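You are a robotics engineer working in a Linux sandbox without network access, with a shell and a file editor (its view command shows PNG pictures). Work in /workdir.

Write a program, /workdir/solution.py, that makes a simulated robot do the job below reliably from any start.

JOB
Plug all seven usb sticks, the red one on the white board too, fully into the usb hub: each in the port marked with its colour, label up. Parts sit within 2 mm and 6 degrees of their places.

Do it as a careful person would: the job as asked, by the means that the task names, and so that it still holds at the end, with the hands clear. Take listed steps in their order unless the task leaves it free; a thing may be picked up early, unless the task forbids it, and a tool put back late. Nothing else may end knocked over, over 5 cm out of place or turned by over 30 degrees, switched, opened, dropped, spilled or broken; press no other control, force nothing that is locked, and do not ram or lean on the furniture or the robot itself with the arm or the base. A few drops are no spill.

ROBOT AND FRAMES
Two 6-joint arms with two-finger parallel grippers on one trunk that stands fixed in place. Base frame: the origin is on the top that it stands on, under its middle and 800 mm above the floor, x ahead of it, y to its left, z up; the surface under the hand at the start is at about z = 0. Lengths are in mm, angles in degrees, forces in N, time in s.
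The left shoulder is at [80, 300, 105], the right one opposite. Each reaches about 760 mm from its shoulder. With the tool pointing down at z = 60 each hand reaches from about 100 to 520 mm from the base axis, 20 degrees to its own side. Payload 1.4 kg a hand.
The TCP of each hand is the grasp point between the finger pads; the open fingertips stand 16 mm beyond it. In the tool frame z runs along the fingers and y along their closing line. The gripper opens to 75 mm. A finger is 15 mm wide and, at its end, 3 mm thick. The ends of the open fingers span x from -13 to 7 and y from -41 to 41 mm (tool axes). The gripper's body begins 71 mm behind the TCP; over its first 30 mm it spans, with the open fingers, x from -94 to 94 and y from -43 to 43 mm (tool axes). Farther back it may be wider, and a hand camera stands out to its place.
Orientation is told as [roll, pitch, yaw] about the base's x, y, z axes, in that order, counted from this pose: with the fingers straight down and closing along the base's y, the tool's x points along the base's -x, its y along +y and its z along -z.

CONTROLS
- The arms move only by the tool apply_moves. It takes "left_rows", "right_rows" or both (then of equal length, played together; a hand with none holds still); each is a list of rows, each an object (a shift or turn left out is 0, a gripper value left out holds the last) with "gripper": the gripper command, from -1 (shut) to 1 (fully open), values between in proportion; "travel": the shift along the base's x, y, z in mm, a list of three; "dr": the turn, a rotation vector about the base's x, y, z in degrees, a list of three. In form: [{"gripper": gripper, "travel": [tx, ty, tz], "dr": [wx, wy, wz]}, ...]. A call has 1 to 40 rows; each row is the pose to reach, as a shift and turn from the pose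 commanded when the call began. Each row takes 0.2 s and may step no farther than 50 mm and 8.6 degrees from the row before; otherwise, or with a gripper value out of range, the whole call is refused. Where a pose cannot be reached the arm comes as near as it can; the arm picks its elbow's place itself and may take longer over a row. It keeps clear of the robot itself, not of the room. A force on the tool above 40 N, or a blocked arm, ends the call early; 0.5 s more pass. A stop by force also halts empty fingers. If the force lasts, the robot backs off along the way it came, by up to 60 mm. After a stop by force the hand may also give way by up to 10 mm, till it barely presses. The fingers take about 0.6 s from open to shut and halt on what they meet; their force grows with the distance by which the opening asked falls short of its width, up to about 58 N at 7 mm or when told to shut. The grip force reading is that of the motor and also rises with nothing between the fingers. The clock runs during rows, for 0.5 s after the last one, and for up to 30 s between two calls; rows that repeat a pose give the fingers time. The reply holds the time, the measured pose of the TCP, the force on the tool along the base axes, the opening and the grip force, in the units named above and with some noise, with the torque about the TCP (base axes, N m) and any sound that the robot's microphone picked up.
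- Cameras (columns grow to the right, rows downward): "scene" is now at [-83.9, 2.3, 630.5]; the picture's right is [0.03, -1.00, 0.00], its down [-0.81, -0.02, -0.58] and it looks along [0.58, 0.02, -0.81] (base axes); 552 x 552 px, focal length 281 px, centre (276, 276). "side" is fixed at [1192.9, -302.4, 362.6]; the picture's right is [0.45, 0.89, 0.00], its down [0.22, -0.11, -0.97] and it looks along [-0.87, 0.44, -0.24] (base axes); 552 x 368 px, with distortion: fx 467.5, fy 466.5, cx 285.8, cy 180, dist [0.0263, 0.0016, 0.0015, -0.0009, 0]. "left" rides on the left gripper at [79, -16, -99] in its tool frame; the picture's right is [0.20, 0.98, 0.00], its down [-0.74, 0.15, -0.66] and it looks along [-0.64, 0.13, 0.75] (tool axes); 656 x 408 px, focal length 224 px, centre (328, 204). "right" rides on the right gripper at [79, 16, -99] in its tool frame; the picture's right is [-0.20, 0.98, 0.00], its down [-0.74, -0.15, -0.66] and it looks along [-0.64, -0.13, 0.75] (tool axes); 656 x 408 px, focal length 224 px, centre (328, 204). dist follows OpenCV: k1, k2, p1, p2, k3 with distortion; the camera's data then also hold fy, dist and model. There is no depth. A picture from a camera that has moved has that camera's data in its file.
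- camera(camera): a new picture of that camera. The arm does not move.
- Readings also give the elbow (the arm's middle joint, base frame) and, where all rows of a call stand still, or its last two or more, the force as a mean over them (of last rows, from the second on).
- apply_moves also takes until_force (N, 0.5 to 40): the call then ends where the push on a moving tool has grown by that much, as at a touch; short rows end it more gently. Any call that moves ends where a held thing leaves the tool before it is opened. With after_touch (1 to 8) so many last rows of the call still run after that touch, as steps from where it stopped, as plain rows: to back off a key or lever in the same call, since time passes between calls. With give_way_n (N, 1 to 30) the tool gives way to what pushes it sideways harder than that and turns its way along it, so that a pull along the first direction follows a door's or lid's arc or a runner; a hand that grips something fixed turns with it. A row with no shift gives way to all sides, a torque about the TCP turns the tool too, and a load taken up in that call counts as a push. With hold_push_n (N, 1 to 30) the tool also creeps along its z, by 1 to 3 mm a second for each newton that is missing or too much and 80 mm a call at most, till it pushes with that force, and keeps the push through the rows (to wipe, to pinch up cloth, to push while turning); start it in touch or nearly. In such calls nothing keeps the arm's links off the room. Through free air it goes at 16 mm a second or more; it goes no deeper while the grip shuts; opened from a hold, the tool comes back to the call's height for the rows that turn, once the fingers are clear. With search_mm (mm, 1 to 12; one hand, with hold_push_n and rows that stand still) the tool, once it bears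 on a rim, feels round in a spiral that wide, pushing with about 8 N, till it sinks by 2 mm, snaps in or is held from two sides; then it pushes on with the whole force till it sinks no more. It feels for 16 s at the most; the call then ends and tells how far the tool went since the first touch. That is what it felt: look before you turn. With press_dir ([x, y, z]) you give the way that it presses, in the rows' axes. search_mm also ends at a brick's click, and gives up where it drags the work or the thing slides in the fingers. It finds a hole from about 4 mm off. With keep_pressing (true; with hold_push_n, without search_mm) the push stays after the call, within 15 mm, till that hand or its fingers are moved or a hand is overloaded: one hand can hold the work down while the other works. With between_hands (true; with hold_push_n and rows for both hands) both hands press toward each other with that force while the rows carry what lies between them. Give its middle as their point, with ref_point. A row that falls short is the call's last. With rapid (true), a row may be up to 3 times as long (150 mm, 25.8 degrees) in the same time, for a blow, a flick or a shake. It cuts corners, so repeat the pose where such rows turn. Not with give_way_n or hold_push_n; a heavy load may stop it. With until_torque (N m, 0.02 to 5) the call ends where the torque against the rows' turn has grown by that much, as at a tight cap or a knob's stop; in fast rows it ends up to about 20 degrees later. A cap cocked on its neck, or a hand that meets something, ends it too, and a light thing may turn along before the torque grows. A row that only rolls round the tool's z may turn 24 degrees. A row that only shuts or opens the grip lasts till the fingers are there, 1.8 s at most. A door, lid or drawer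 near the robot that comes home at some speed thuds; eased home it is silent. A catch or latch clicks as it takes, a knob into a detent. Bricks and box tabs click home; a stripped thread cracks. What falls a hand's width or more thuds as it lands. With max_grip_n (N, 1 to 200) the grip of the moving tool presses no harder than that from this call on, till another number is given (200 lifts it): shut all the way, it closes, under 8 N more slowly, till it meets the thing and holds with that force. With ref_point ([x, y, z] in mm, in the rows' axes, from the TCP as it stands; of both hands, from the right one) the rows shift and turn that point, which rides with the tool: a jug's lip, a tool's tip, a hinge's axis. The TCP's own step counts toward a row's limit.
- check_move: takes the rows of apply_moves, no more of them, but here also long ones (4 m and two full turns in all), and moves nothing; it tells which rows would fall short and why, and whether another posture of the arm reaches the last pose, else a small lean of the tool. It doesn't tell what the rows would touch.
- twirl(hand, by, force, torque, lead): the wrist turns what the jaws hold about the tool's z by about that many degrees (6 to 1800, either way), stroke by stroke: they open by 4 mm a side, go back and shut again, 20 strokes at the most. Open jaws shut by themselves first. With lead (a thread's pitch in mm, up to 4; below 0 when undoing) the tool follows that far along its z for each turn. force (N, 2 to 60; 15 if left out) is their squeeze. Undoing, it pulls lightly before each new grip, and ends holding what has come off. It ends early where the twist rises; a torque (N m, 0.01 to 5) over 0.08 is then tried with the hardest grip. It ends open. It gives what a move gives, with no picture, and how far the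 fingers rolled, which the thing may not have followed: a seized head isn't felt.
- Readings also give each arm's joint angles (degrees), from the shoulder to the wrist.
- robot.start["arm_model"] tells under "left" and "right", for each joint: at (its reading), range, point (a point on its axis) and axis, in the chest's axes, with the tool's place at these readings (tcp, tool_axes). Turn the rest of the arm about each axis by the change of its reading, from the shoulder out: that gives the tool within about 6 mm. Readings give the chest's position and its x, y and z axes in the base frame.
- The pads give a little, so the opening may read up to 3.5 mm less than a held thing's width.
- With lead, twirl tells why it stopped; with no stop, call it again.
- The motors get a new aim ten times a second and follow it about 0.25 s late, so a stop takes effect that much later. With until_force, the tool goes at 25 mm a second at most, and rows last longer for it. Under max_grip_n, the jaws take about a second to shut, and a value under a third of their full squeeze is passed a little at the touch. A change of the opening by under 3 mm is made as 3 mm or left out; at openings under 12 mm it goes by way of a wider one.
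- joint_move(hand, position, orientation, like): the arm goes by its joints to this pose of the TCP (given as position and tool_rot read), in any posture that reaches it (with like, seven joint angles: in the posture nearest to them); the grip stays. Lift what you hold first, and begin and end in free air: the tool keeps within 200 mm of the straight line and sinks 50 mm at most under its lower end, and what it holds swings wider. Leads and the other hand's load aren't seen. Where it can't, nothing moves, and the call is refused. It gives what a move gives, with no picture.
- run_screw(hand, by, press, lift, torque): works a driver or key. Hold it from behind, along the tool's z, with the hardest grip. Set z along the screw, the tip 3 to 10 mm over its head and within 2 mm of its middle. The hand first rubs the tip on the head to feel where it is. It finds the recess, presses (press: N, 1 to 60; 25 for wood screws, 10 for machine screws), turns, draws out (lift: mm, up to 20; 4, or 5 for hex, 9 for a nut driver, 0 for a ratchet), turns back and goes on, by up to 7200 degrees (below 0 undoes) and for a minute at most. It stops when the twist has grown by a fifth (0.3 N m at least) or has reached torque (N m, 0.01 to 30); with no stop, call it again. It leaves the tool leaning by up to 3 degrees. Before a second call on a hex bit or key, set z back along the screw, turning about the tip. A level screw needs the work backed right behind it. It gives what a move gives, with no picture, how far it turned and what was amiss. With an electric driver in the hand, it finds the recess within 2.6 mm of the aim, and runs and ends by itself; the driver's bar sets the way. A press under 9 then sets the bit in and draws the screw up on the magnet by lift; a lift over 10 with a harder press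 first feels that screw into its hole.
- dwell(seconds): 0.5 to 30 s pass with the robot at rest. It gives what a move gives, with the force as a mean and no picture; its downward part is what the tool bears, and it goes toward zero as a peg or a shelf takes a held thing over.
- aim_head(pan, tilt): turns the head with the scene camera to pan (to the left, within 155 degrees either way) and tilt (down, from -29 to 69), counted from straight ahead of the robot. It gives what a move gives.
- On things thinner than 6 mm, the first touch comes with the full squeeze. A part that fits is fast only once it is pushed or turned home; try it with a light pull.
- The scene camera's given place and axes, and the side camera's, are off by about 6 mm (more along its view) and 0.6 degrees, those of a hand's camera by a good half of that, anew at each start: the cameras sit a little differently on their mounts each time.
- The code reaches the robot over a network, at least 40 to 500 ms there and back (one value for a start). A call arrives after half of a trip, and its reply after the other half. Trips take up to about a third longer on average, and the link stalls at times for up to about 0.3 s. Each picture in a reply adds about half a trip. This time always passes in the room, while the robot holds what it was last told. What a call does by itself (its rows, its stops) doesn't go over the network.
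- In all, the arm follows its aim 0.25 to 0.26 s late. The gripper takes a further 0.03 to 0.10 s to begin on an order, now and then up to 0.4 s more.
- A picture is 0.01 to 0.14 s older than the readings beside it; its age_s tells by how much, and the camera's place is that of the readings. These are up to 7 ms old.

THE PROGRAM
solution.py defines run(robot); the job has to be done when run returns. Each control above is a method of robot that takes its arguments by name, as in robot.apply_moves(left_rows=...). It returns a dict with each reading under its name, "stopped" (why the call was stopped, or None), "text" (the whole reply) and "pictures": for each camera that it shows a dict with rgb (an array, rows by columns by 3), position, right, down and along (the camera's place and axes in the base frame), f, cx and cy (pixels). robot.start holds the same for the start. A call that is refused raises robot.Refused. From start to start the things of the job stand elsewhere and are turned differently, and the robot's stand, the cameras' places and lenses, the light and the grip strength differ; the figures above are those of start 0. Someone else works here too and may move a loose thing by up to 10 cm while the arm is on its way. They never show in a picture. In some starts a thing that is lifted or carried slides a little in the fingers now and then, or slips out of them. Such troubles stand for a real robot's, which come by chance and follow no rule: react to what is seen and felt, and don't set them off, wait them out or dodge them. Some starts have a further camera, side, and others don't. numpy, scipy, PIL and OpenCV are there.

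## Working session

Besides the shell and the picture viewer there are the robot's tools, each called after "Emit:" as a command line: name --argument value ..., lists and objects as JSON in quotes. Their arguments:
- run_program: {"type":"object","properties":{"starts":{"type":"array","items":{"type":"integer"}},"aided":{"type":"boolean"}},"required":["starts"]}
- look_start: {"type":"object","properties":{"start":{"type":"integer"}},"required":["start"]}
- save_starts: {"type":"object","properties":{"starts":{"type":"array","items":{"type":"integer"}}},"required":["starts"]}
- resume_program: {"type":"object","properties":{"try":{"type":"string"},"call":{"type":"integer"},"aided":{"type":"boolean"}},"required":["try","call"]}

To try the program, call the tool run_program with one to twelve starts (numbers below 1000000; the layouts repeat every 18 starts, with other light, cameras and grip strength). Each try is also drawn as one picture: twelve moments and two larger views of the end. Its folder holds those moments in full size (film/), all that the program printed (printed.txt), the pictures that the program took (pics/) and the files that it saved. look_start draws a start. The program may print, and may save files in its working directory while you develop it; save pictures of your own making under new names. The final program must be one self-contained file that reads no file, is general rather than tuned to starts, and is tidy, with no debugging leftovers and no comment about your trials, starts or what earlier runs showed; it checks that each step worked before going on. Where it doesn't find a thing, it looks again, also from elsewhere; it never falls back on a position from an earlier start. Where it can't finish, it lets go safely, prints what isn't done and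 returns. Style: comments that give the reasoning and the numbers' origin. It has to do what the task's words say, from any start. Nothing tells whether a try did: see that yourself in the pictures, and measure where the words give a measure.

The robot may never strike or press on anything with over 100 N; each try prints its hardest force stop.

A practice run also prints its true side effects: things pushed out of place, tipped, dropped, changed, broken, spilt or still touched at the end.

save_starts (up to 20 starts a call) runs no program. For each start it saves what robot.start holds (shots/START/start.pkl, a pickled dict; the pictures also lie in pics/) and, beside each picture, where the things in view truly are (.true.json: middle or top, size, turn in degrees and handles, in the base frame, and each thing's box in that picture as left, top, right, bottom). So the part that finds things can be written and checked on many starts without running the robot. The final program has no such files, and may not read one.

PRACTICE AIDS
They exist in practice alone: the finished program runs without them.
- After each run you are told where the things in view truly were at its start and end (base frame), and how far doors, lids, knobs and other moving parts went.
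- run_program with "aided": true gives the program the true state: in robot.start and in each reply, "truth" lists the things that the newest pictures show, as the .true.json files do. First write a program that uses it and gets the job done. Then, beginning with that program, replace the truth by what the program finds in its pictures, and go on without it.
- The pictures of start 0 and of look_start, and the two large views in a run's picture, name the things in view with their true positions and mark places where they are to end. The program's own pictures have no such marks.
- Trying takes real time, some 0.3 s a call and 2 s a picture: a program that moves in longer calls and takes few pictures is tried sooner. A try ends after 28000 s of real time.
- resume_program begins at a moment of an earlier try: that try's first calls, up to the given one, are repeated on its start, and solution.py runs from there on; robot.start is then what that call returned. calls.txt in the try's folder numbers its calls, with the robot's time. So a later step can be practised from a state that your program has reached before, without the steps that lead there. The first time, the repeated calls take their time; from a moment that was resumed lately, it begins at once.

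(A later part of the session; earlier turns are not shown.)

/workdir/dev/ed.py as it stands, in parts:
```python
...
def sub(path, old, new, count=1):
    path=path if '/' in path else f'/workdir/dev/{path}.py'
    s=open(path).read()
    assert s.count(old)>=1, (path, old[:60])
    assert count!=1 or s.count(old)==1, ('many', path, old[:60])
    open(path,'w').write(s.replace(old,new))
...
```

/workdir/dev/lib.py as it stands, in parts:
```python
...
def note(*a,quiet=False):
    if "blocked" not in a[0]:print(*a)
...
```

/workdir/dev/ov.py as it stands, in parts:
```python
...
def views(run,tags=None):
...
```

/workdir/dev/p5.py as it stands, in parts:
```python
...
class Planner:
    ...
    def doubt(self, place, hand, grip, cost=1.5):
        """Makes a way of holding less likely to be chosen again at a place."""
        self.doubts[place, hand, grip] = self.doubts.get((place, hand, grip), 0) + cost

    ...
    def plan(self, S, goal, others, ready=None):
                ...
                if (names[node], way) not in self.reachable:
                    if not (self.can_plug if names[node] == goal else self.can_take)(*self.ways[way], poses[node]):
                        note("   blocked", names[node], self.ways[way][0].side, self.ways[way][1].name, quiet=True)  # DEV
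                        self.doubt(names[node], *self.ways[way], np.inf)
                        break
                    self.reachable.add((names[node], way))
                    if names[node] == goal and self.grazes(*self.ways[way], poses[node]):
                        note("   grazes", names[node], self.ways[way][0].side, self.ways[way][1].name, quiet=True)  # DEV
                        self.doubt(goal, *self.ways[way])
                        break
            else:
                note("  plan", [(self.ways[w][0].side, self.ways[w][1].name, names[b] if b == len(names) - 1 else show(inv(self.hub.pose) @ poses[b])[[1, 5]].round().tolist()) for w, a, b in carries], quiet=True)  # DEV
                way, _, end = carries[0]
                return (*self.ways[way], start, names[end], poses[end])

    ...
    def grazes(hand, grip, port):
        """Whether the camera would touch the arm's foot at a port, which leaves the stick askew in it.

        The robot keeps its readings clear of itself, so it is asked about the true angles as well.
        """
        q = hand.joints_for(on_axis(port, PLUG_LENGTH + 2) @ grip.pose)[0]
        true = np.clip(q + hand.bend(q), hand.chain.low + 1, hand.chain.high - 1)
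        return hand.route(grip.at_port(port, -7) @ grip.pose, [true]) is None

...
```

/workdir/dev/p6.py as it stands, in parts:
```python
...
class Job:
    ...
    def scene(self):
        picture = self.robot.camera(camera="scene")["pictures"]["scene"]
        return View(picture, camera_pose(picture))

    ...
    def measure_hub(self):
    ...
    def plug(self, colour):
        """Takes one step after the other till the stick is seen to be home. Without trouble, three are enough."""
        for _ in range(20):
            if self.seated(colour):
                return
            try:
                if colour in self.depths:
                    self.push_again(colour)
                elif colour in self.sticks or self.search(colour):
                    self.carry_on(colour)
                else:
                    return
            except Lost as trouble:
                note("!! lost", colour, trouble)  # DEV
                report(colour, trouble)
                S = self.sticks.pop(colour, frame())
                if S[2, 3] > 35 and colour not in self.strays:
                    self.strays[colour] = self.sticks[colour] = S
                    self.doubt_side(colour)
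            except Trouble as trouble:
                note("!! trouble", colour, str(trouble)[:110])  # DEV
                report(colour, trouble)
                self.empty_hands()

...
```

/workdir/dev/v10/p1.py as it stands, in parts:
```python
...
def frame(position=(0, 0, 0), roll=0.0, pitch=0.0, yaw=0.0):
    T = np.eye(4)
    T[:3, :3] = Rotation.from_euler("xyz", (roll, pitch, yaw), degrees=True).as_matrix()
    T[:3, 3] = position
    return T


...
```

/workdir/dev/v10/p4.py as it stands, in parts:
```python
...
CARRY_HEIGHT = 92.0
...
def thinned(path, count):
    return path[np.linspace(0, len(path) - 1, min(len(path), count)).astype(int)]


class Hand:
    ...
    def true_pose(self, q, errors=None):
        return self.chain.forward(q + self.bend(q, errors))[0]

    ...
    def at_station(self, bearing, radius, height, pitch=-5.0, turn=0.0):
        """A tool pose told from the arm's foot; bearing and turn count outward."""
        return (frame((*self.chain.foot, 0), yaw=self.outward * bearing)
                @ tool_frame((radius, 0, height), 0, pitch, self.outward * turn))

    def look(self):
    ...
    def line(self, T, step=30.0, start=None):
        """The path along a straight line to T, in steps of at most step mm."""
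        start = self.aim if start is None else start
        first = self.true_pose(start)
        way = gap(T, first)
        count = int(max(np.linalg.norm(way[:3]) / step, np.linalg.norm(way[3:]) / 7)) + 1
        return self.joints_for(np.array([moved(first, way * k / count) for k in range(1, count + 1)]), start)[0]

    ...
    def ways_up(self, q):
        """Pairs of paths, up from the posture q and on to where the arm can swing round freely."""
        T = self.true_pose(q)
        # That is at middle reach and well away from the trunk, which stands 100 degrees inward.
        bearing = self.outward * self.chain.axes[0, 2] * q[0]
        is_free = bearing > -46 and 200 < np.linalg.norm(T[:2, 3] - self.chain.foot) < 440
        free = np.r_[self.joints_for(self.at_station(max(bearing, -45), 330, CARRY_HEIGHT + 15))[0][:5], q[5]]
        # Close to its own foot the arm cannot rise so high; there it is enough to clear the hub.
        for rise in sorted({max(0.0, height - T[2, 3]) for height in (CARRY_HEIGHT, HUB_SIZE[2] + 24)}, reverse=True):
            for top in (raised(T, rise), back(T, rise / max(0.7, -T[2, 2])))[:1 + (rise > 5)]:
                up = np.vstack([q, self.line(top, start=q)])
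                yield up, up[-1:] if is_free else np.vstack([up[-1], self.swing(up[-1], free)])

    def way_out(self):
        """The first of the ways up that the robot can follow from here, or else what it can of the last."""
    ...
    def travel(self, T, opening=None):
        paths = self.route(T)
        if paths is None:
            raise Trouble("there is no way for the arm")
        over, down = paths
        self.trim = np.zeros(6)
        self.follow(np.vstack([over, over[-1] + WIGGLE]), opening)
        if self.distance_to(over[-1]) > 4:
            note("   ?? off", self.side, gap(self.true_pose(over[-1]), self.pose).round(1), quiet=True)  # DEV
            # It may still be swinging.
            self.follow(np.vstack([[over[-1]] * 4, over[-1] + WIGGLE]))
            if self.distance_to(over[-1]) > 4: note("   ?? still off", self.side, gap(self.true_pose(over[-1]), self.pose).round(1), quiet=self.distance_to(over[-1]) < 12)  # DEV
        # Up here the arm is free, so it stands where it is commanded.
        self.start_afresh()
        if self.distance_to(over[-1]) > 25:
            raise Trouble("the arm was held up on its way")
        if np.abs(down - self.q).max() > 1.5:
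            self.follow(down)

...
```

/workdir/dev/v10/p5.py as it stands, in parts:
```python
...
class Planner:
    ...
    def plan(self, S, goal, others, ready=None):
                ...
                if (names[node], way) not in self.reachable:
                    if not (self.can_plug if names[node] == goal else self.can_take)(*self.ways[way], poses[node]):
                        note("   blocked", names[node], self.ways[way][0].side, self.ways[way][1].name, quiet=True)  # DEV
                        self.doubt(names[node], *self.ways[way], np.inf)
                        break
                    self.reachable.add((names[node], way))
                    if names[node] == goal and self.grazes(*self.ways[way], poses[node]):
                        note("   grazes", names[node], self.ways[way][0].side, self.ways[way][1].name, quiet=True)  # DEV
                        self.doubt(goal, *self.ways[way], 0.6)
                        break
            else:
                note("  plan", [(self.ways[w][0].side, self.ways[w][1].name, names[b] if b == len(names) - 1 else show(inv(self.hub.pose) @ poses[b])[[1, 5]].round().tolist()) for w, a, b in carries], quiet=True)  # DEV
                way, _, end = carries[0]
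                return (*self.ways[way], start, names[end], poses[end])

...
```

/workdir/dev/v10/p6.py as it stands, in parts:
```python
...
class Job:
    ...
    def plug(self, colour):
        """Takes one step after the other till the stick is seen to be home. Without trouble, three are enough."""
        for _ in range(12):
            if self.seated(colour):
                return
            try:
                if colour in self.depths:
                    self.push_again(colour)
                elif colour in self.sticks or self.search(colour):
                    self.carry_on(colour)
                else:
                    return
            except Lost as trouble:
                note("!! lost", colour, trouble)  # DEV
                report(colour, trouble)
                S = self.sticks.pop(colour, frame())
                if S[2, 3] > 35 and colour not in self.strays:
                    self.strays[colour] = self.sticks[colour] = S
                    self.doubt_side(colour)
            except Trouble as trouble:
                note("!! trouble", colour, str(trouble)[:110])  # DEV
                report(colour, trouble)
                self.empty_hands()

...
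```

Emit:
run_program --starts '[524,523,536,541,509,504]'

```text
start 524: the program ran to its end; ended at 1499 s after 661 calls; force stops 0; side effects: none; picture: runs/039_start524/film.png
truly, at the start (base frame, mm): usb stick middle [621.0, 393.0, 17.0], turned -89.0 degrees; usb stick middle [317.0, 23.0, 4.0], turned -10.0 degrees; usb stick middle [81.0, -123.0, 4.0], turned 73.0 degrees; usb stick middle [159.0, -11.0, 4.0], turned 115.0 degrees; usb stick middle [137.0, -240.0, 4.0], turned 170.0 degrees; usb stick middle [420.0, -91.0, 4.0], turned 120.0 degrees; usb stick middle [424.0, 24.0, 4.0], turned -175.0 degrees; bench scale middle [375.0, -350.0, 9.0], turned -90.0 degrees; camera target plate middle [474.0, 314.0, 14.0], turned -91.0 degrees; crimp pin middle [354.0, 344.0, 3.0], turned -59.0 degrees; copier power key middle [540.0, -316.0, 46.0], slid to -0.0 (shut 0.0, open 2.0); copier copy key middle [540.0, -360.0, 46.0], slid to -0.0 (shut 0.0, open 2.0); dowel pin middle [366.0, 141.0, 29.0], turned -90.0 degrees; bench scale tare button middle [289.0, -405.0, 19.0], slid to -0.0 (shut 0.0, open 2.0); dowel pin middle [314.0, 141.0, 29.0], turned -90.0 degrees; pin stand middle [340.0, 115.0, 9.0], turned -90.0 degrees
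truly, at the end (base frame, mm): usb stick middle [621.0, 393.0, 17.0], turned -89.0 degrees; usb stick middle [318.0, 23.0, 4.0], turned -10.0 degrees; usb stick middle [291.0, 64.0, 10.0], turned 113.0 degrees; usb stick middle [316.0, 120.0, 22.0], turned 42.0 degrees; usb stick middle [137.0, -240.0, 4.0], turned 170.0 degrees; usb stick middle [420.0, -91.0, 4.0], turned 120.0 degrees; usb stick middle [424.0, 24.0, 4.0], turned -175.0 degrees; bench scale middle [375.0, -350.0, 9.0], turned -90.0 degrees; bench scale tare button middle [289.0, -405.0, 19.0], slid to -0.0 (shut 0.0, open 2.0); copier check key middle [540.0, -400.0, 46.0], slid to -0.0 (shut 0.0, open 2.0); red test lead middle [345.0, 544.0, 3.0]; copier copy key middle [540.0, -360.0, 46.0], slid to -0.0 (shut 0.0, open 2.0); copier erase key middle [540.0, -440.0, 46.0], slid to -0.0 (shut 0.0, open 2.0); steel parts dish middle [340.0, -540.0, 21.0], turned -90.0 degrees; camera target plate middle [474.0, 314.0, 14.0], turned -91.0 degrees; copier power key middle [540.0, -316.0, 46.0], slid to -0.0 (shut 0.0, open 2.0)
truly, parts that move: copier power key slides from 0 (shut) to 2 (open) mm: -0 at the start, -0 to -0 on the way, -0 at the end; copier copy key slides from 0 (shut) to 2 (open) mm: -0 at the start, -0 to -0 on the way, -0 at the end; bench scale tare button slides from 0 (shut) to 2 (open) mm: -0 at the start, -0 to -0 on the way, -0 at the end; copier check key slides from 0 (shut) to 2 (open) mm: -0 at the start, -0 to -0 on the way, -0 at the end; copier erase key slides from 0 (shut) to 2 (open) mm: -0 at the start, -0 to -0 on the way, -0 at the end; pendant reverse key slides from 0 (shut) to 2 (open) mm: -0 at the start, -0 to -0 on the way, -0 at the end; pendant power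 key slides from 0 (shut) to 2 (open) mm: -0 at the start, -0 to -0 on the way, -0 at the end; pendant stop key slides from 0 (shut) to 2 (open) mm: -0 at the start, -0 to -0 on the way, -0 at the end
78 !! green left (0, -8, 0) green DROP
The green stick needs another go: DROP
83 !! lost green it is not where it seemed to be
The green stick needs another go: it is not where it seemed to be
113 !! lost green it is not where it seemed to be
The green stick needs another go: it is not where it seemed to be
The green stick needs another go: it is not where it seemed to be
The green stick needs another go: it is not where it seemed to be
The green stick needs another go: it is not where it seemed to be
The green stick needs another go: it is not where it seemed to be
The green stick needs another go: it is not where it seemed to be
The green stick needs another go: it is not where it seemed to be
The green stick needs another go: it is not where it seemed to be
The green stick needs another go: it is not where it seemed to be
The orange stick needs another go: DROP
The orange stick needs another go: it is not where it seemed to be
The orange stick needs another go: it is not where it seemed to be
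The orange stick needs another go: it is not where it seemed to be
The orange stick needs another go: it is not where it seemed to be
The orange stick needs another go: it is not where it seemed to be
The orange stick needs another go: it is not where it seemed to be
The orange stick needs another go: it is not where it seemed to be
Not plugged in: red, white, green, orange, black, yellow, blue
{}
real 2603 cpu 868 sim 1498 loud 21

start 523: the program ran to its end; ended at 1397 s after 870 calls; force stops 0; side effects: none; picture: runs/039_start523/film.png
truly, at the start (base frame, mm): usb stick middle [605.0, 405.0, 17.0], turned -91.0 degrees; usb stick middle [387.0, 324.0, 4.0], turned 91.0 degrees; usb stick middle [257.0, -89.0, 4.0], turned 80.0 degrees; usb stick middle [313.0, -28.0, 4.0], turned 69.0 degrees; usb stick middle [277.0, -186.0, 4.0], turned -177.0 degrees; usb stick middle [411.0, 19.0, 4.0], turned -180.0 degrees; usb stick middle [367.0, -160.0, 4.0], turned 84.0 degrees; camera target plate middle [456.0, 332.0, 14.0], turned -93.0 degrees; bench scale middle [375.0, -350.0, 9.0], turned -90.0 degrees; crimp pin middle [354.0, 344.0, 3.0], turned -59.0 degrees; copier power key middle [540.0, -316.0, 46.0], slid to -0.0 (shut 0.0, open 2.0); copier copy key middle [540.0, -360.0, 46.0], slid to -0.0 (shut 0.0, open 2.0); dowel pin middle [366.0, 141.0, 29.0], turned -90.0 degrees; bench scale tare button middle [289.0, -405.0, 19.0], slid to -0.0 (shut 0.0, open 2.0); dowel pin middle [314.0, 141.0, 29.0], turned -90.0 degrees; pin stand middle [340.0, 115.0, 9.0], turned -90.0 degrees
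truly, at the end (base frame, mm): usb stick middle [605.0, 405.0, 17.0], turned -91.0 degrees; usb stick middle [387.0, 324.0, 4.0], turned 91.0 degrees; usb stick middle [193.0, 226.0, 23.0], turned -180.0 degrees; usb stick middle [193.0, 180.0, 23.0], turned 180.0 degrees; usb stick middle [277.0, -186.0, 4.0], turned -177.0 degrees; usb stick middle [411.0, 19.0, 4.0], turned -180.0 degrees; usb stick middle [367.0, -160.0, 4.0], turned 84.0 degrees; bench scale middle [375.0, -350.0, 9.0], turned -90.0 degrees; camera target plate middle [456.0, 332.0, 14.0], turned -93.0 degrees; copier check key middle [540.0, -400.0, 46.0], slid to -0.0 (shut 0.0, open 2.0); copier erase key middle [540.0, -440.0, 46.0], slid to -0.0 (shut 0.0, open 2.0); steel parts dish middle [340.0, -540.0, 21.0], turned -90.0 degrees; copier copy key middle [540.0, -360.0, 46.0], slid to -0.0 (shut 0.0, open 2.0); red test lead middle [345.0, 544.0, 3.0]; copier power key middle [540.0, -316.0, 46.0], slid to -0.0 (shut 0.0, open 2.0); stick copier middle [580.0, -380.0, 23.0], turned -90.0 degrees
truly, parts that move: copier power key slides from 0 (shut) to 2 (open) mm: -0 at the start, -0 to -0 on the way, -0 at the end; copier copy key slides from 0 (shut) to 2 (open) mm: -0 at the start, -0 to -0 on the way, -0 at the end; bench scale tare button slides from 0 (shut) to 2 (open) mm: -0 at the start, -0 to -0 on the way, -0 at the end; copier check key slides from 0 (shut) to 2 (open) mm: -0 at the start, -0 to -0 on the way, -0 at the end; copier erase key slides from 0 (shut) to 2 (open) mm: -0 at the start, -0 to -0 on the way, -0 at the end; pendant reverse key slides from 0 (shut) to 2 (open) mm: -0 at the start, -0 to -0 on the way, -0 at the end
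76 !! green left (0, -8, 0) green DROP
The green stick needs another go: DROP
95 !! lost green there is no way to take it to its port
The green stick needs another go: there is no way to take it to its port
123 !! lost green there is no way to take it to its port
The green stick needs another go: there is no way to take it to its port
The green stick needs another go: it is not where it seemed to be
The green stick needs another go: it is no longer under the hand
The green stick needs another go: the fingers shut to 0.3 mm
The orange stick needs another go: DROP
The orange stick needs another go: it does not stay in one place
The orange stick needs another go: the fingers shut to 0.0 mm
The orange stick needs another go: the fingers shut to 0.9 mm
Not plugged in: red, white, black, yellow, blue
{'gr': 12.5, 'or': 12.3}
real 2488 cpu 622 sim 1397 loud 10

start 536: the program ran to its end; ended at 1088 s after 535 calls; force stops 0; side effects: none; picture: runs/039_start536/film.png
truly, at the start (base frame, mm): usb stick middle [647.0, 389.0, 17.0], turned -91.0 degrees; usb stick middle [181.0, -177.0, 4.0], turned 43.0 degrees; usb stick middle [433.0, -155.0, 4.0], turned -98.0 degrees; usb stick middle [171.0, -86.0, 4.0], turned 70.0 degrees; usb stick middle [386.0, 258.0, 4.0], turned 25.0 degrees; usb stick middle [430.0, -12.0, 4.0], turned -19.0 degrees; usb stick middle [322.0, -92.0, 4.0], turned -123.0 degrees; bench scale middle [375.0, -350.0, 9.0], turned -90.0 degrees; crimp pin middle [354.0, 344.0, 3.0], turned -59.0 degrees; camera target plate middle [498.0, 316.0, 14.0], turned -93.0 degrees; copier power key middle [540.0, -316.0, 46.0], slid to -0.0 (shut 0.0, open 2.0); copier copy key middle [540.0, -360.0, 46.0], slid to -0.0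 (shut 0.0, open 2.0); dowel pin middle [366.0, 141.0, 29.0], turned -90.0 degrees; bench scale tare button middle [289.0, -405.0, 19.0], slid to -0.0 (shut 0.0, open 2.0); copier check key middle [540.0, -400.0, 46.0], slid to -0.0 (shut 0.0, open 2.0); dowel pin middle [314.0, 141.0, 29.0], turned -90.0 degrees
truly, at the end (base frame, mm): usb stick middle [647.0, 389.0, 17.0], turned -91.0 degrees; usb stick middle [181.0, -177.0, 4.0], turned 43.0 degrees; usb stick middle [193.0, 226.0, 23.0], turned 180.0 degrees; usb stick middle [328.0, 104.0, 28.0], turned -170.0 degrees; usb stick middle [386.0, 258.0, 4.0], turned 25.0 degrees; usb stick middle [430.0, -12.0, 4.0], turned -19.0 degrees; usb stick middle [322.0, -92.0, 4.0], turned -123.0 degrees; bench scale middle [375.0, -350.0, 9.0], turned -90.0 degrees; crimp pin middle [354.0, 344.0, 3.0], turned -59.0 degrees; bench scale tare button middle [289.0, -405.0, 19.0], slid to -0.0 (shut 0.0, open 2.0); copier check key middle [540.0, -400.0, 46.0], slid to -0.0 (shut 0.0, open 2.0); red test lead middle [345.0, 544.0, 3.0]; copier erase key middle [540.0, -440.0, 46.0], slid to -0.0 (shut 0.0, open 2.0); copier copy key middle [540.0, -360.0, 46.0], slid to -0.0 (shut 0.0, open 2.0); steel parts dish middle [340.0, -540.0, 21.0], turned -90.0 degrees; copier power key middle [540.0, -316.0, 46.0], slid to -0.0 (shut 0.0, open 2.0)
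truly, parts that move: copier power key slides from 0 (shut) to 2 (open) mm: -0 at the start, -0 to -0 on the way, -0 at the end; copier copy key slides from 0 (shut) to 2 (open) mm: -0 at the start, -0 to -0 on the way, -0 at the end; bench scale tare button slides from 0 (shut) to 2 (open) mm: -0 at the start, -0 to -0 on the way, -0 at the end; copier check key slides from 0 (shut) to 2 (open) mm: -0 at the start, -0 to -0 on the way, -0 at the end; copier erase key slides from 0 (shut) to 2 (open) mm: -0 at the start, -0 to -0 on the way, -0 at the end; pendant reverse key slides from 0 (shut) to 2 (open) mm: -0 at the start, -0 to -0 on the way, -0 at the end; pendant power key slides from 0 (shut) to 2 (open) mm: -0 at the start, -0 to -0 on the way, -0 at the end
77 !! green right (0, -8, 0) 1 DROP
The green stick needs another go: DROP
165 !! orange left (0, -8, 0) orange DROP
The orange stick needs another go: DROP
170 !! lost orange it is not where it seemed to be
The orange stick needs another go: it is not where it seemed to be
The orange stick needs another go: it is not where it seemed to be
The orange stick needs another go: it is not where it seemed to be
The orange stick needs another go: it is not where it seemed to be
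The orange stick needs another go: it is not where it seemed to be
The orange stick needs another go: it is not where it seemed to be
The orange stick needs another go: it is not where it seemed to be
The orange stick needs another go: it is not where it seemed to be
Not plugged in: red, white, orange, black, yellow, blue
{'gr': 12.4}
real 1943 cpu 548 sim 1088 loud 10

start 541: the program ran to its end; ended at 1363 s after 754 calls; force stops 0; side effects: none; picture: runs/039_start541/film.png
truly, at the start (base frame, mm): usb stick middle [605.0, 405.0, 17.0], turned -91.0 degrees; usb stick middle [387.0, 324.0, 4.0], turned 91.0 degrees; usb stick middle [257.0, -89.0, 4.0], turned 80.0 degrees; usb stick middle [313.0, -28.0, 4.0], turned 69.0 degrees; usb stick middle [277.0, -186.0, 4.0], turned -177.0 degrees; usb stick middle [411.0, 19.0, 4.0], turned -180.0 degrees; usb stick middle [367.0, -160.0, 4.0], turned 84.0 degrees; camera target plate middle [456.0, 332.0, 14.0], turned -93.0 degrees; bench scale middle [375.0, -350.0, 9.0], turned -90.0 degrees; crimp pin middle [354.0, 344.0, 3.0], turned -59.0 degrees; copier power key middle [540.0, -316.0, 46.0], slid to -0.0 (shut 0.0, open 2.0); copier copy key middle [540.0, -360.0, 46.0], slid to -0.0 (shut 0.0, open 2.0); dowel pin middle [366.0, 141.0, 29.0], turned -90.0 degrees; bench scale tare button middle [289.0, -405.0, 19.0], slid to -0.0 (shut 0.0, open 2.0); dowel pin middle [314.0, 141.0, 29.0], turned -90.0 degrees; pin stand middle [340.0, 115.0, 9.0], turned -90.0 degrees
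truly, at the end (base frame, mm): usb stick middle [605.0, 405.0, 17.0], turned -91.0 degrees; usb stick middle [387.0, 324.0, 4.0], turned 91.0 degrees; usb stick middle [279.0, 56.0, 4.0], turned 96.0 degrees; usb stick middle [320.0, 89.0, 22.0], turned -179.0 degrees; usb stick middle [277.0, -186.0, 4.0], turned -177.0 degrees; usb stick middle [411.0, 19.0, 4.0], turned -180.0 degrees; usb stick middle [367.0, -160.0, 4.0], turned 84.0 degrees; bench scale middle [375.0, -350.0, 9.0], turned -90.0 degrees; bench scale tare button middle [289.0, -405.0, 19.0], slid to -0.0 (shut 0.0, open 2.0); crimp pin middle [354.0, 344.0, 3.0], turned -59.0 degrees; camera target plate middle [456.0, 332.0, 14.0], turned -93.0 degrees; copier check key middle [540.0, -400.0, 46.0], slid to -0.0 (shut 0.0, open 2.0); steel parts dish middle [340.0, -540.0, 21.0], turned -90.0 degrees; copier erase key middle [540.0, -440.0, 46.0], slid to -0.0 (shut 0.0, open 2.0); red test lead middle [345.0, 544.0, 3.0]; copier copy key middle [540.0, -360.0, 46.0], slid to -0.0 (shut 0.0, open 2.0)
truly, parts that move: copier power key slides from 0 (shut) to 2 (open) mm: -0 at the start, -0 to -0 on the way, -0 at the end; copier copy key slides from 0 (shut) to 2 (open) mm: -0 at the start, -0 to -0 on the way, -0 at the end; bench scale tare button slides from 0 (shut) to 2 (open) mm: -0 at the start, -0 to -0 on the way, -0 at the end; copier check key slides from 0 (shut) to 2 (open) mm: -0 at the start, -0 to -0 on the way, -0 at the end; copier erase key slides from 0 (shut) to 2 (open) mm: -0 at the start, -0 to -0 on the way, -0 at the end; pendant reverse key slides from 0 (shut) to 2 (open) mm: -0 at the start, -0 to -0 on the way, -0 at the end; pendant power key slides from 0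 (shut) to 2 (open) mm: -0 at the start, -0 to -0 on the way, -0 at the end; pendant stop key slides from 0 (shut) to 2 (open) mm: -0 at the start, -0 to -0 on the way, -0 at the end
67 !! green left (0, -8, 0) green it is no longer under the hand
The green stick needs another go: it is no longer under the hand
88 !! green left (0, -8, 0) green DROP
The green stick needs another go: DROP
104 !! green left (90, 6, 0) 7 the fingers shut to 5.8 mm
The green stick needs another go: the fingers shut to 5.8 mm
The green stick needs another go: the fingers find no ground
The green stick needs another go: the fingers find no ground
The green stick needs another go: it is not where it seemed to be
The green stick needs another go: it is not where it seemed to be
The green stick needs another go: the fingers find no ground
The green stick needs another go: it is not where it seemed to be
The green stick needs another go: it is not where it seemed to be
The green stick needs another go: it is not where it seemed to be
The green stick needs another go: it is not where it seemed to be
The green stick needs another go: the fingers find no ground
The green stick needs another go: it is not where it seemed to be
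The green stick needs another go: it is not where it seemed to be
The orange stick needs another go: DROP
The orange stick needs another go: it is not where it seemed to be
The orange stick needs another go: it is not where it seemed to be
The orange stick needs another go: it is not where it seemed to be
The orange stick needs another go: it is not where it seemed to be
The orange stick needs another go: it is not where it seemed to be
The orange stick needs another go: it is not where it seemed to be
The orange stick needs another go: it is not where it seemed to be
The orange stick needs another go: it is not where it seemed to be
Not plugged in: red, white, green, orange, black, yellow, blue
{}
real 2423 cpu 791 sim 1363 loud 25

start 509: the program ran to its end; ended at 808 s after 474 calls; force stops 0; side effects: none; picture: runs/039_start509/film.png
truly, at the start (base frame, mm): usb stick middle [605.0, 336.0, 17.0], turned -93.0 degrees; usb stick middle [329.0, 208.0, 4.0], turned -76.0 degrees; usb stick middle [84.0, -63.0, 4.0], turned 130.0 degrees; usb stick middle [406.0, -80.0, 4.0], turned -85.0 degrees; usb stick middle [435.0, 145.0, 4.0], turned 175.0 degrees; usb stick middle [119.0, -163.0, 4.0], turned -54.0 degrees; usb stick middle [336.0, -198.0, 4.0], turned 142.0 degrees; camera target plate middle [453.0, 268.0, 14.0], turned -95.0 degrees; crimp pin middle [354.0, 294.0, 3.0], turned -59.0 degrees; bench scale middle [375.0, -400.0, 9.0], turned -90.0 degrees; copier power key middle [540.0, -366.0, 46.0], slid to -0.0 (shut 0.0, open 2.0); bench scale tare button middle [289.0, -455.0, 19.0], slid to -0.0 (shut 0.0, open 2.0); dowel pin middle [366.0, 91.0, 29.0], turned -90.0 degrees; red test lead middle [345.0, 494.0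, 3.0]; dowel pin middle [314.0, 91.0, 29.0], turned -90.0 degrees; stick copier middle [580.0, -430.0, 23.0], turned -90.0 degrees
truly, at the end (base frame, mm): usb stick middle [605.0, 336.0, 17.0], turned -93.0 degrees; usb stick middle [329.0, 208.0, 4.0], turned -76.0 degrees; usb stick middle [193.0, 176.0, 23.0], turned -180.0 degrees; usb stick middle [193.0, 130.0, 23.0], turned -180.0 degrees; usb stick middle [435.0, 145.0, 4.0], turned 175.0 degrees; usb stick middle [119.0, -163.0, 4.0], turned -54.0 degrees; usb stick middle [336.0, -198.0, 4.0], turned 142.0 degrees; bench scale tare button middle [289.0, -455.0, 19.0], slid to -0.0 (shut 0.0, open 2.0); bench scale middle [375.0, -400.0, 9.0], turned -90.0 degrees; crimp pin middle [354.0, 294.0, 3.0], turned -59.0 degrees; red test lead middle [345.0, 494.0, 3.0]; camera target plate middle [453.0, 268.0, 14.0], turned -95.0 degrees; steel parts dish middle [340.0, -590.0, 21.0], turned -90.0 degrees; copier copy key middle [540.0, -410.0, 46.0], slid to -0.0 (shut 0.0, open 2.0); copier check key middle [540.0, -450.0, 46.0], slid to -0.0 (shut 0.0, open 2.0); copier power key middle [540.0, -366.0, 46.0], slid to -0.0 (shut 0.0, open 2.0)
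truly, parts that move: copier power key slides from 0 (shut) to 2 (open) mm: -0 at the start, -0 to -0 on the way, -0 at the end; bench scale tare button slides from 0 (shut) to 2 (open) mm: -0 at the start, -0 to -0 on the way, -0 at the end; copier copy key slides from 0 (shut) to 2 (open) mm: -0 at the start, -0 to -0 on the way, -0 at the end; copier erase key slides from 0 (shut) to 2 (open) mm: -0 at the start, -0 to -0 on the way, -0 at the end; copier check key slides from 0 (shut) to 2 (open) mm: -0 at the start, -0 to -0 on the way, -0 at the end
77 !! green right (180, -18, 0) 9 DROP
The green stick needs another go: DROP
173 !! orange right (0, -8, 0) orange DROP
The orange stick needs another go: DROP
Not plugged in: red, white, black, yellow, blue
{'gr': 12.5, 'or': 12.3}
real 1290 cpu 229 sim 808 loud 2

start 504: the program ran to its end; ended at 1427 s after 690 calls; force stops 0; side effects: none; picture: runs/039_start504/film.png
truly, at the start (base frame, mm): usb stick middle [679.0, 355.0, 17.0], turned -89.0 degrees; usb stick middle [152.0, -21.0, 4.0], turned 114.0 degrees; usb stick middle [270.0, -193.0, 4.0], turned -62.0 degrees; usb stick middle [402.0, -118.0, 4.0], turned -106.0 degrees; usb stick middle [378.0, 230.0, 4.0], turned -72.0 degrees; usb stick middle [476.0, -218.0, 4.0], turned -71.0 degrees; usb stick middle [169.0, -187.0, 4.0], turned 125.0 degrees; crimp pin middle [404.0, 294.0, 3.0], turned -59.0 degrees; bench scale middle [425.0, -400.0, 9.0], turned -90.0 degrees; camera target plate middle [533.0, 275.0, 14.0], turned -91.0 degrees; bench scale tare button middle [339.0, -455.0, 19.0], slid to -0.0 (shut 0.0, open 2.0); copier power key middle [590.0, -366.0, 46.0], slid to -0.0 (shut 0.0, open 2.0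); dowel pin middle [416.0, 91.0, 29.0], turned -90.0 degrees; dowel pin middle [364.0, 91.0, 29.0], turned -90.0 degrees; red test lead middle [395.0, 494.0, 3.0]; copier copy key middle [590.0, -410.0, 46.0], slid to -0.0 (shut 0.0, open 2.0)
truly, at the end (base frame, mm): usb stick middle [679.0, 355.0, 17.0], turned -89.0 degrees; usb stick middle [152.0, -21.0, 4.0], turned 114.0 degrees; usb stick middle [385.0, 1.0, 13.0], turned -124.0 degrees; usb stick middle [361.0, 57.0, 28.0], turned -3.0 degrees; usb stick middle [378.0, 230.0, 4.0], turned -72.0 degrees; usb stick middle [476.0, -218.0, 4.0], turned -71.0 degrees; usb stick middle [169.0, -187.0, 4.0], turned 125.0 degrees; bench scale tare button middle [339.0, -455.0, 19.0], slid to -0.0 (shut 0.0, open 2.0); bench scale middle [425.0, -400.0, 9.0], turned -90.0 degrees; red test lead middle [395.0, 494.0, 3.0]; crimp pin middle [404.0, 294.0, 3.0], turned -59.0 degrees; steel parts dish middle [390.0, -590.0, 21.0], turned -90.0 degrees; copier copy key middle [590.0, -410.0, 46.0], slid to -0.0 (shut 0.0, open 2.0); copier power key middle [590.0, -366.0, 46.0], slid to -0.0 (shut 0.0, open 2.0); copier check key middle [590.0, -450.0, 46.0], slid to -0.0 (shut 0.0, open 2.0); copier erase key middle [590.0, -490.0, 46.0], slid to -0.0 (shut 0.0, open 2.0)
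truly, parts that move: bench scale tare button slides from 0 (shut) to 2 (open) mm: -0 at the start, -0 to -0 on the way, -0 at the end; copier power key slides from 0 (shut) to 2 (open) mm: -0 at the start, -0 to -0 on the way, -0 at the end; copier copy key slides from 0 (shut) to 2 (open) mm: -0 at the start, -0 to -0 on the way, -0 at the end; copier check key slides from 0 (shut) to 2 (open) mm: -0 at the start, -0 to -0 on the way, -0 at the end; copier erase key slides from 0 (shut) to 2 (open) mm: -0 at the start, -0 to -0 on the way, -0 at the end; pendant power key slides from 0 (shut) to 2 (open) mm: -0 at the start, -0 to -0 on the way, -0 at the end; pendant reverse key slides from 0 (shut) to 2 (open) mm: -0 at the start, -0 to -0 on the way, -0 at the end; pendant stop key slides from 0 (shut) to 2 (open) mm: -0 at the start, -0 to -0 on the way, -0 at the end
77 !! green right (180, -8, 0) 8 DROP
The green stick needs another go: DROP
84 !! lost green it is not where it seemed to be
The green stick needs another go: it is not where it seemed to be
117 !! lost green it is not where it seemed to be
The green stick needs another go: it is not where it seemed to be
The green stick needs another go: it is not where it seemed to be
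The green stick needs another go: it is not where it seemed to be
The green stick needs another go: it is not where it seemed to be
The green stick needs another go: it is not where it seemed to be
The green stick needs another go: it is not where it seemed to be
The green stick needs another go: it is not where it seemed to be
The green stick needs another go: it is not where it seemed to be
The green stick needs another go: it is not where it seemed to be
The orange stick needs another go: DROP
The orange stick needs another go: it is not where it seemed to be
The orange stick needs another go: it is not where it seemed to be
The orange stick needs another go: it is not where it seemed to be
The orange stick needs another go: it is not where it seemed to be
The orange stick needs another go: it is not where it seemed to be
The orange stick needs another go: it is not where it seemed to be
The orange stick needs another go: it is not where it seemed to be
Not plugged in: red, white, green, orange, black, yellow, blue
{}
real 2609 cpu 891 sim 1427 loud 19
```

```bash
cd /workdir; cp dev/final_c.py solution.py; for s in 541 523; do echo == $s; grep -v "blocked\|^map\|   hub \|leads\|grazes" runs/039_start$s/notes.txt | cut -c1-150 | sed -n '12,75p'; done
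```

```text
== 541
  75   270   spot green 0.92 [181. -52.   2.] -90 ((3.27), (0.18), 'green', 0.92)
  75   270 green left (0, -8, 0) to green
  78   276   inspect green 0.85 ((0.21), ([-0.1, -0.4, -0.2, -0.5,  0.3, -0.1]))
  79   279   ground 5 -0.4 z 5.2 [0.4 1.2 1.9]
  84   286   grasp [-0.4  0.7 -0.9 -0.2 -0.1 -0.1] 18.5 [ 0.1 -0.3 -0.3]
  88   295 !! green left (0, -8, 0) green DROP
  91   298   spot green 0.9 [278.  46.   4.] -90 ((4.17), (0.2), 'green', 0.9)
  91   298   plan [('left', (90, 6, 0), [-144.0, -150.0]), ('left', (0, -18, 0), 'green')]
  94   311   spot green 0.86 [276.  47.   4.] -90 ((0.87), (0.24), 'green', 0.91)
  94   311 green left (90, 6, 0) to 7
  98   319   inspect green 0.86 ((0.27), ([ 1.5, -0.6, -0.9, -0.1,  1. ,  0.1]))
  99   322   ground 5 10.5 z 11.5 [-0.6  1.1  7.6]
 104   333   grasp [-1.   0.2 -0.3 -0.1 -0.4 -0.2] 5.8 [ 1.  -1.3  0.3]
 104   333 !! green left (90, 6, 0) 7 the fingers shut to 5.8 mm
 106   336   plan [('left', (90, 6, 0), [-144.0, -150.0]), ('left', (0, -18, 0), 'green')]
 108   340   spot green 0.61 [272.  53.  12.] -90 ((0.35), (0.27), 'green', 0.87)
 108   340   plan [('left', (90, 6, 0), [-144.0, -150.0]), ('left', (0, -18, 0), 'green')]
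 108   340 green left (90, 6, 0) to 7
 110   344   inspect green 0.88 ((0.26), ([ 1. , -0.2, -0.5, -0. ,  0.7,  0.3]))
 111   348   ground 5 17.7 z 19.1 [ 1.1 -1.7 12.5]
 111   348 !! green left (90, 6, 0) 7 the fingers find no ground
 113   350   plan [('left', (90, 18, 0), [-154.0, -90.0]), ('left', (0, -18, 0), 'green')]
 116   356   spot green 0.89 [274.  55.   1.] -90 ((0.6), (0.23), 'green', 0.91)
 116   356 green left (90, 18, 0) to 9
 118   360   inspect green 0.9 ((0.26), ([ 0.2, -0.1, -0.1, -0.2,  0.4,  0.2]))
 119   363   ground 5 18.2 z 19.3 [ 3.2 -1.8 10.3]
 119   363 !! green left (90, 18, 0) 9 the fingers find no ground
 122   372   plan [('right', (90, 6, 0), [-151.0, -120.0]), ('left', (0, -18, 0), 'green')]
 125   380 !! lost green it is not where it seemed to be
 153   466   plan [('left', (90, -28, 0), [-144.0, -150.0]), ('left', (0, -18, 0), 'green')]
 155   498 !! lost green it is not where it seemed to be
 183   582   plan [('left', (90, 6, 0), [-144.0, -150.0]), ('left', (0, -18, 0), 'green')]
 186   619   spot green 0.66 [274.  55.   4.] -90 ((0.93), (0.32), 'green', 0.79)
 186   619 green left (90, 6, 0) to 7
 189   628   inspect green 0.82 ((0.28), ([ 0.3, -0.9, -0.6,  0.1,  0.5, -0.2]))
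 190   631   ground 5 18.1 z 19.5 [ 0.8  0.1 12. ]
 190   631 !! green left (90, 6, 0) 7 the fingers find no ground
 192   634   plan [('left', (90, 18, 0), [-154.0, -90.0]), ('left', (0, -18, 0), 'green')]
 195   639   spot green 0.8 [272.  54.   1.] -90 ((0.68), (0.28), 'black', 0.88)
 195   639 !! lost green it is not where it seemed to be
 196   646   plan [('right', (0, -8, 0), [-126.0, 30.0]), ('left', (0, -18, 0), 'green')]
 196   646 !! approach green right (0, -8, 0) there is no way for the arm
 196   646   plan [('right', (0, -18, 0), [-126.0, 30.0]), ('left', (0, -18, 0), 'green')]
 199   653 !! lost green it is not where it seemed to be
 199   653   drag right ('poke', -20, 270, -45, 0) [-119.  -19.    0.] [-5. 25. 54. 60. 60.]
 203   670 !! lost green it is not where it seemed to be
 232   758   plan [('right', (0, -42, 0), [-126.0, 30.0]), ('left', (0, -18, 0), 'green')]
 236   801 !! lost green it is not where it seemed to be
 236   801   plan [('right', (90, 18, 0), [-151.0, -120.0]), ('left', (0, -18, 0), 'green')]
 240   818   spot green 0.78 [272.  54.   4.] -84 ((2.39), (0.3), 'green', 0.84)
 240   818 green right (90, 18, 0) to 8
 242   827   inspect green 0.81 ((0.32), ([ 0.3,  1.3,  0.8, -0. , -0.8,  0.1]))
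 243   830   ground 5 19.0 z 18.0 [-0.1 -2.6  7.5]
 243   830 !! green right (90, 18, 0) 8 the fingers find no ground
 246   840   plan [('left', (90, -8, 0), [-144.0, -150.0]), ('left', (0, -18, 0), 'green')]
 249   847 !! lost green it is not where it seemed to be
 249   847   drag right ('poke', -20, 120, 45, 0) [-93. -76.   0.] [26. 56. 60. 60. 60.]
 253   864 !! lost green it is not where it seemed to be
 253   864   plan [('left', (0, -8, 0), 'orange')]
 257   882   spot orange 0.93 [308. -31.   4.] -111 ((1.37), (0.22), 'orange', 0.9)
 257   882 orange left (0, -8, 0) to orange
 259   886   inspect orange 0.89 ((0.27), ([ 0.3, -1. ,  0.2, -0.3, -0.2, -0.3]))
 260   889   ground 5 -0.3 z 2.4 [-0.9  0.6  0.5]
 265   897   grasp [ 0.8  0.3 -0.1 -0.   0.   0. ] 18.5 [-0.4  0.8  0.2]
== 523
  79   268   drag left ('poke', -20, 240, 0, -8) [ -2. -25.   0.] [-7.  3.  4.]
  81   280   spot green underside on edge 0.75 [278.  46.   1.] 144 ((-0.59), (0.56), 'green underside on edge', 0.75)
  81   280   drag left ('poke', -20, 60, 0, -8) [ -3. -25.   0.] [-8. -1. -2.]
  83   290   spot green underside on edge 0.77 [279.  46.  -0.] 144 ((-0.63), (0.54), 'green underside on edge', 0.76)
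  83   290   drag left ('poke', -20, 60, 0, -8) [ -3. -25.   0.] [-8. -0. -1.]
  83   290 green left ('poke', -20, 60, 0, -8) to aside
  85   300   ground 5 3.3 z 14.4 [-0.8 -0.4  4.5]
  92   319   plan [('right', (180, -8, 0), [-154.0, -90.0]), ('left', (0, -18, 0), 'green')]
  95   327   spot green underside on edge 0.78 [293.  31.  -0.] -36 ((-0.0), (0.46), 'green underside on edge', 0.86)
  95   327 !! lost green there is no way to take it to its port
 123   414 !! lost green there is no way to take it to its port
 150   520   plan [('right', (180, -28, 0), [-154.0, -90.0]), ('left', (0, -18, 0), 'green')]
 154   561   spot green on edge 0.67 [288.  36.   4.] -36 ((-3.58), (0.69), 'green on edge', 0.67)
 156   577   drag left ('poke', -20, 240, 0, -8) [ -2. -25.   0.] [-4.  6.  1.]
 159   588   spot green underside on edge 0.79 [280.  38.   2.] 144 ((-0.51), (0.51), 'green underside on edge', 0.8)
 159   588   drag left ('poke', -20, 60, 0, -8) [ -2. -25.   0.] [-3.  0. -1.]
 161   597   spot green underside on edge 0.78 [279.  38.  -0.] 144 ((-0.59), (0.53), 'green underside on edge', 0.79)
 161   597   drag left ('poke', -20, 60, 0, -8) [ -3. -25.   0.] [-4.  1. -1.]
 161   597 green left ('poke', -20, 60, 0, -8) to aside
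 163   608   ground 5 3.2 z 14.5 [-0.7  0.8  2.7]
 168   616   plan [('left', (180, -8, 0), [-126.0, 30.0]), ('left', (0, -18, 0), 'green')]
 172   626   spot green underside 0.57 [278.  25.   1.] 144 None
 172   626 !! lost green it is not where it seemed to be
 200   711   plan [('left', (180, -8, 0), [-126.0, 30.0]), ('left', (0, -18, 0), 'green')]
 202   747   spot green underside 0.63 [277.  26.   2.] 144 ((0.09), (0.39), 'green underside', 0.63)
 202   747   plan [('left', (180, -8, 0), [4.0, 90.0]), ('left', (-90, 28, 0), 'over')]
 202   747 green left (180, -8, 0) to 51
 205   756   inspect green underside 0.36 None
 205   756 !! green left (180, -8, 0) 51 it is no longer under the hand
 207   760   plan [('left', (180, 6, 0), [31.0, 120.0]), ('left', (-90, 28, 0), 'over')]
 210   765   spot green underside 0.86 [277.  24.   3.] 144 ((0.04), (0.38), 'green underside', 0.88)
 210   765 green left (180, 6, 0) to 64
 213   774   inspect green underside 0.78 ((0.37), ([ 0.2, -1.1, -0.1, -1.4, -0.2, -0.1]))
 214   777   ground 5 -0.1 z 1.1 [-1.7  1.6  1.1]
 219   785   grasp [ 1.4 -0.3 -0.3  0.4  0.4  0. ] 18.6 [-1.   0.5 -0.3]
 224   794   load green 0.33 None ((0.96), ([ 0.8,  0.5, -0.1, -0. , -1. ,  3.9]))
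 225   797   set [ 0.1 -0.7  1.4 -0.3 -0.1  0.1] [-0.6  0.5 -0.8]
 227   800   plan [('left', (-90, 28, 0), 'over')]
 229   806   inspect green underside 0.55 ((0.89), ([ 2.6, -0.3, -0.2,  0.2,  0.1, -4.6]))
 229   806 green left (-90, 28, 0) to over
 232   811   inspect green underside 0.52 ((0.9), ([ 0.1,  0.5, -0. ,  0. ,  0.1,  0.8]))
 236   821   grasp [ 1.4 -0.6 -0.2  0.3  0.2  0.1] 0.3 [ 0.1  0.5 -0.5]
 236   821 !! green left (-90, 28, 0) over the fingers shut to 0.3 mm
 238   824   plan [('left', (-90, 28, 0), 'over')]
 240   827   inspect green underside 0.11 None
 240   827   spot green underside 0.78 [217. 172.  50.] -45 ((0.99), (0.52), 'green underside', 0.8)
 240   827   plan [('left', (0, 18, 0), [-1.0, -60.0]), ('left', (90, 28, 0), 'over')]
 242   834   inspect green underside 0.79 ((0.53), ([ 2.5,  0.9,  1.2,  0.2,  0.4, -0.3]))
 242   834 green left (0, 18, 0) to 70
 244   837   inspect green underside 0.78 ((0.54), ([ 0.1, -0.2, -0.4,  0.4,  1.2,  1.1]))
 248   844   grasp [ 0.4 -0.2  0.4 -0.1 -0.2 -0.2] 18.6 [-0.2  0.   0.6]
 253   853   load green 0.19 None ((0.63), ([-0. ,  0.4, -0.2, -0. ,  1. ,  0.4]))
 254   856   set [-0.8  0.7 -0.4  0.1  0.4  0.1] [ 1.  -1.   2.1]
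 256   859   plan [('left', (90, 28, 0), 'over')]
 258   866   inspect green underside 0.72 ((0.7), ([-0.2, -0.1,  0.1, -0.1, -0.4,  0. ]))
 258   866 green left (90, 28, 0) to over
 260   869   inspect green underside 0.68 ((0.76), ([ 0.2,  0. , -0.2,  0.1,  0.6, -0.6]))
 264   876   grasp [ 0.1  0.5  0.9 -0.2 -0.1  0.1] 55.8 [ 0.  -0.6  0.2]
 269   889   set [-1.1  0.  -2.1 -0.1  0.7  0.3] [-0.8  0.   2.2]
 279   909   grasp [ 0.   0.7  0.3 -0.   0.  -0.2] 55.8 [ 0.   0.2 -0.6]
 284   923   set [-0.2 -0.7  0.4 -0.1  0.4  0.1] [ 0.9 -0.2  0.3]
 287   926   plan [('left', (0, 6, 0), 'green')]
 290   938   inspect green 0.87 ((0.32), ([-0.8,  1.2, -0.7, -0.2,  1.1, -0.3]))
 290   938 green left (0, 6, 0) to green
```

```bash
cd /workdir; cp dev/v10/p?.py dev/; python3 - <<'E'
import sys; sys.path.insert(0,'dev')
from ed import *
sub('p5','self.doubt(goal, *self.ways[way], 0.6)','self.doubt(goal, *self.ways[way])')
sub('p5','''        The robot keeps its readings clear of itself, so it is asked about the true angles as well.
        Its own margin is about 2 mm.
''','''        The robot keeps its readings clear of itself, so it is asked about the true angles as well.
''')
sub('p6','for _ in range(12):\n            if self.seated','for _ in range(20):\n            if self.seated')
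sub('p4','''        is_free = bearing > -46 and 200 < np.linalg.norm(T[:2, 3] - self.chain.foot) < 440
''','''        spoke = T[:2, 3] - self.chain.foot
        is_free = bearing > -46 and 200 < np.linalg.norm(spoke) < 440
''')
sub('p4','''        # Close to its own foot the arm cannot rise so high; there it is enough to clear the hub.
''','''        # A rolled grip is the likeliest to lose its stick, and no finger gets at one among the pins behind
        # the hub. So that load stays on an arc of 185 mm, which leaves the camera 100 mm from the foot.
        rolled = self.held is not None and abs(self.held[1, 2]) > 0.2
        near = frame((*(spoke * (185 / np.linalg.norm(spoke) - 1)), CARRY_HEIGHT - T[2, 3])) @ T
        # Close to its own foot the arm cannot rise so high; there it is enough to clear the hub.
''')
sub('p4','''                up = np.vstack([q, self.line(top, start=q)])
''','''                up = np.vstack([q, self.line(top, start=q)])
                if rolled:
                    yield up, np.vstack([up[-1], self.line(near, 20, up[-1])])
''')
sub('p4','''        over, down = paths
''','''        over, down = paths
        if self.held is not None and abs(self.held[1, 2]) > 0.2: note("   arc", self.true_pose(thinned(over, 14))[:, :3, 3].round().astype(int).tolist(), len(over), quiet=True)  # DEV
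''')
E
cat > dev/e43.py <<'E'
# dev: only the red stick (and white where it needs a rolled grip), with a short survey
def _survey(self):
    self.surveys += 1; self.views, self.leads = [self.scene()], {}
    hand = self.hands[0]
    hand.travel(hand.at_station(10, 400, 135, -5, 10), 20); self.views.append(hand.look())
def _run(self):
    self.measure_hub(); _survey(self)
    self.plug('red')
Job.run = _run
E
cat dev/lib.py | head -40; sed -n '/def ways_up/,/def way_out/p' dev/p4.py
```

```text
import os;os.environ.setdefault('OPENBLAS_NUM_THREADS','1')
import pickle,sys,json,glob,time
for _p in sorted(glob.glob('/workdir/dev/p[0-9].py')):exec(compile(open(_p).read(),_p,'exec'))
np.set_printoptions(suppress=True,linewidth=190)
def rpy(T):return Rotation.from_matrix(T[:3,:3]).as_euler('xyz',degrees=True)
def show(T):return np.r_[T[:3,3],rpy(T)].round(1)
def note(*a,quiet=False):
    if "blocked" not in a[0]:print(*a)
def keep(*a,**k):pass
exec(open('/workdir/dev/ov.py').read())
    def ways_up(self, q):
        """Pairs of paths, up from the posture q and on to where the arm can swing round freely."""
        T = self.true_pose(q)
        # That is at middle reach and well away from the trunk, which stands 100 degrees inward.
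        bearing = self.outward * self.chain.axes[0, 2] * q[0]
        spoke = T[:2, 3] - self.chain.foot
        is_free = bearing > -46 and 200 < np.linalg.norm(spoke) < 440
        free = np.r_[self.joints_for(self.at_station(max(bearing, -45), 330, CARRY_HEIGHT + 15))[0][:5], q[5]]
        # A rolled grip is the likeliest to lose its stick, and no finger gets at one among the pins behind
        # the hub. So that load stays on an arc of 185 mm, which leaves the camera 100 mm from the foot.
        rolled = self.held is not None and abs(self.held[1, 2]) > 0.2
        near = frame((*(spoke * (185 / np.linalg.norm(spoke) - 1)), CARRY_HEIGHT - T[2, 3])) @ T
        # Close to its own foot the arm cannot rise so high; there it is enough to clear the hub.
        for rise in sorted({max(0.0, height - T[2, 3]) for height in (CARRY_HEIGHT, HUB_SIZE[2] + 24)}, reverse=True):
            for top in (raised(T, rise), back(T, rise / max(0.7, -T[2, 2])))[:1 + (rise > 5)]:
                up = np.vstack([q, self.line(top, start=q)])
                if rolled:
                    yield up, np.vstack([up[-1], self.line(near, 20, up[-1])])
                yield up, up[-1:] if is_free else np.vstack([up[-1], self.swing(up[-1], free)])

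    def way_out(self):
```

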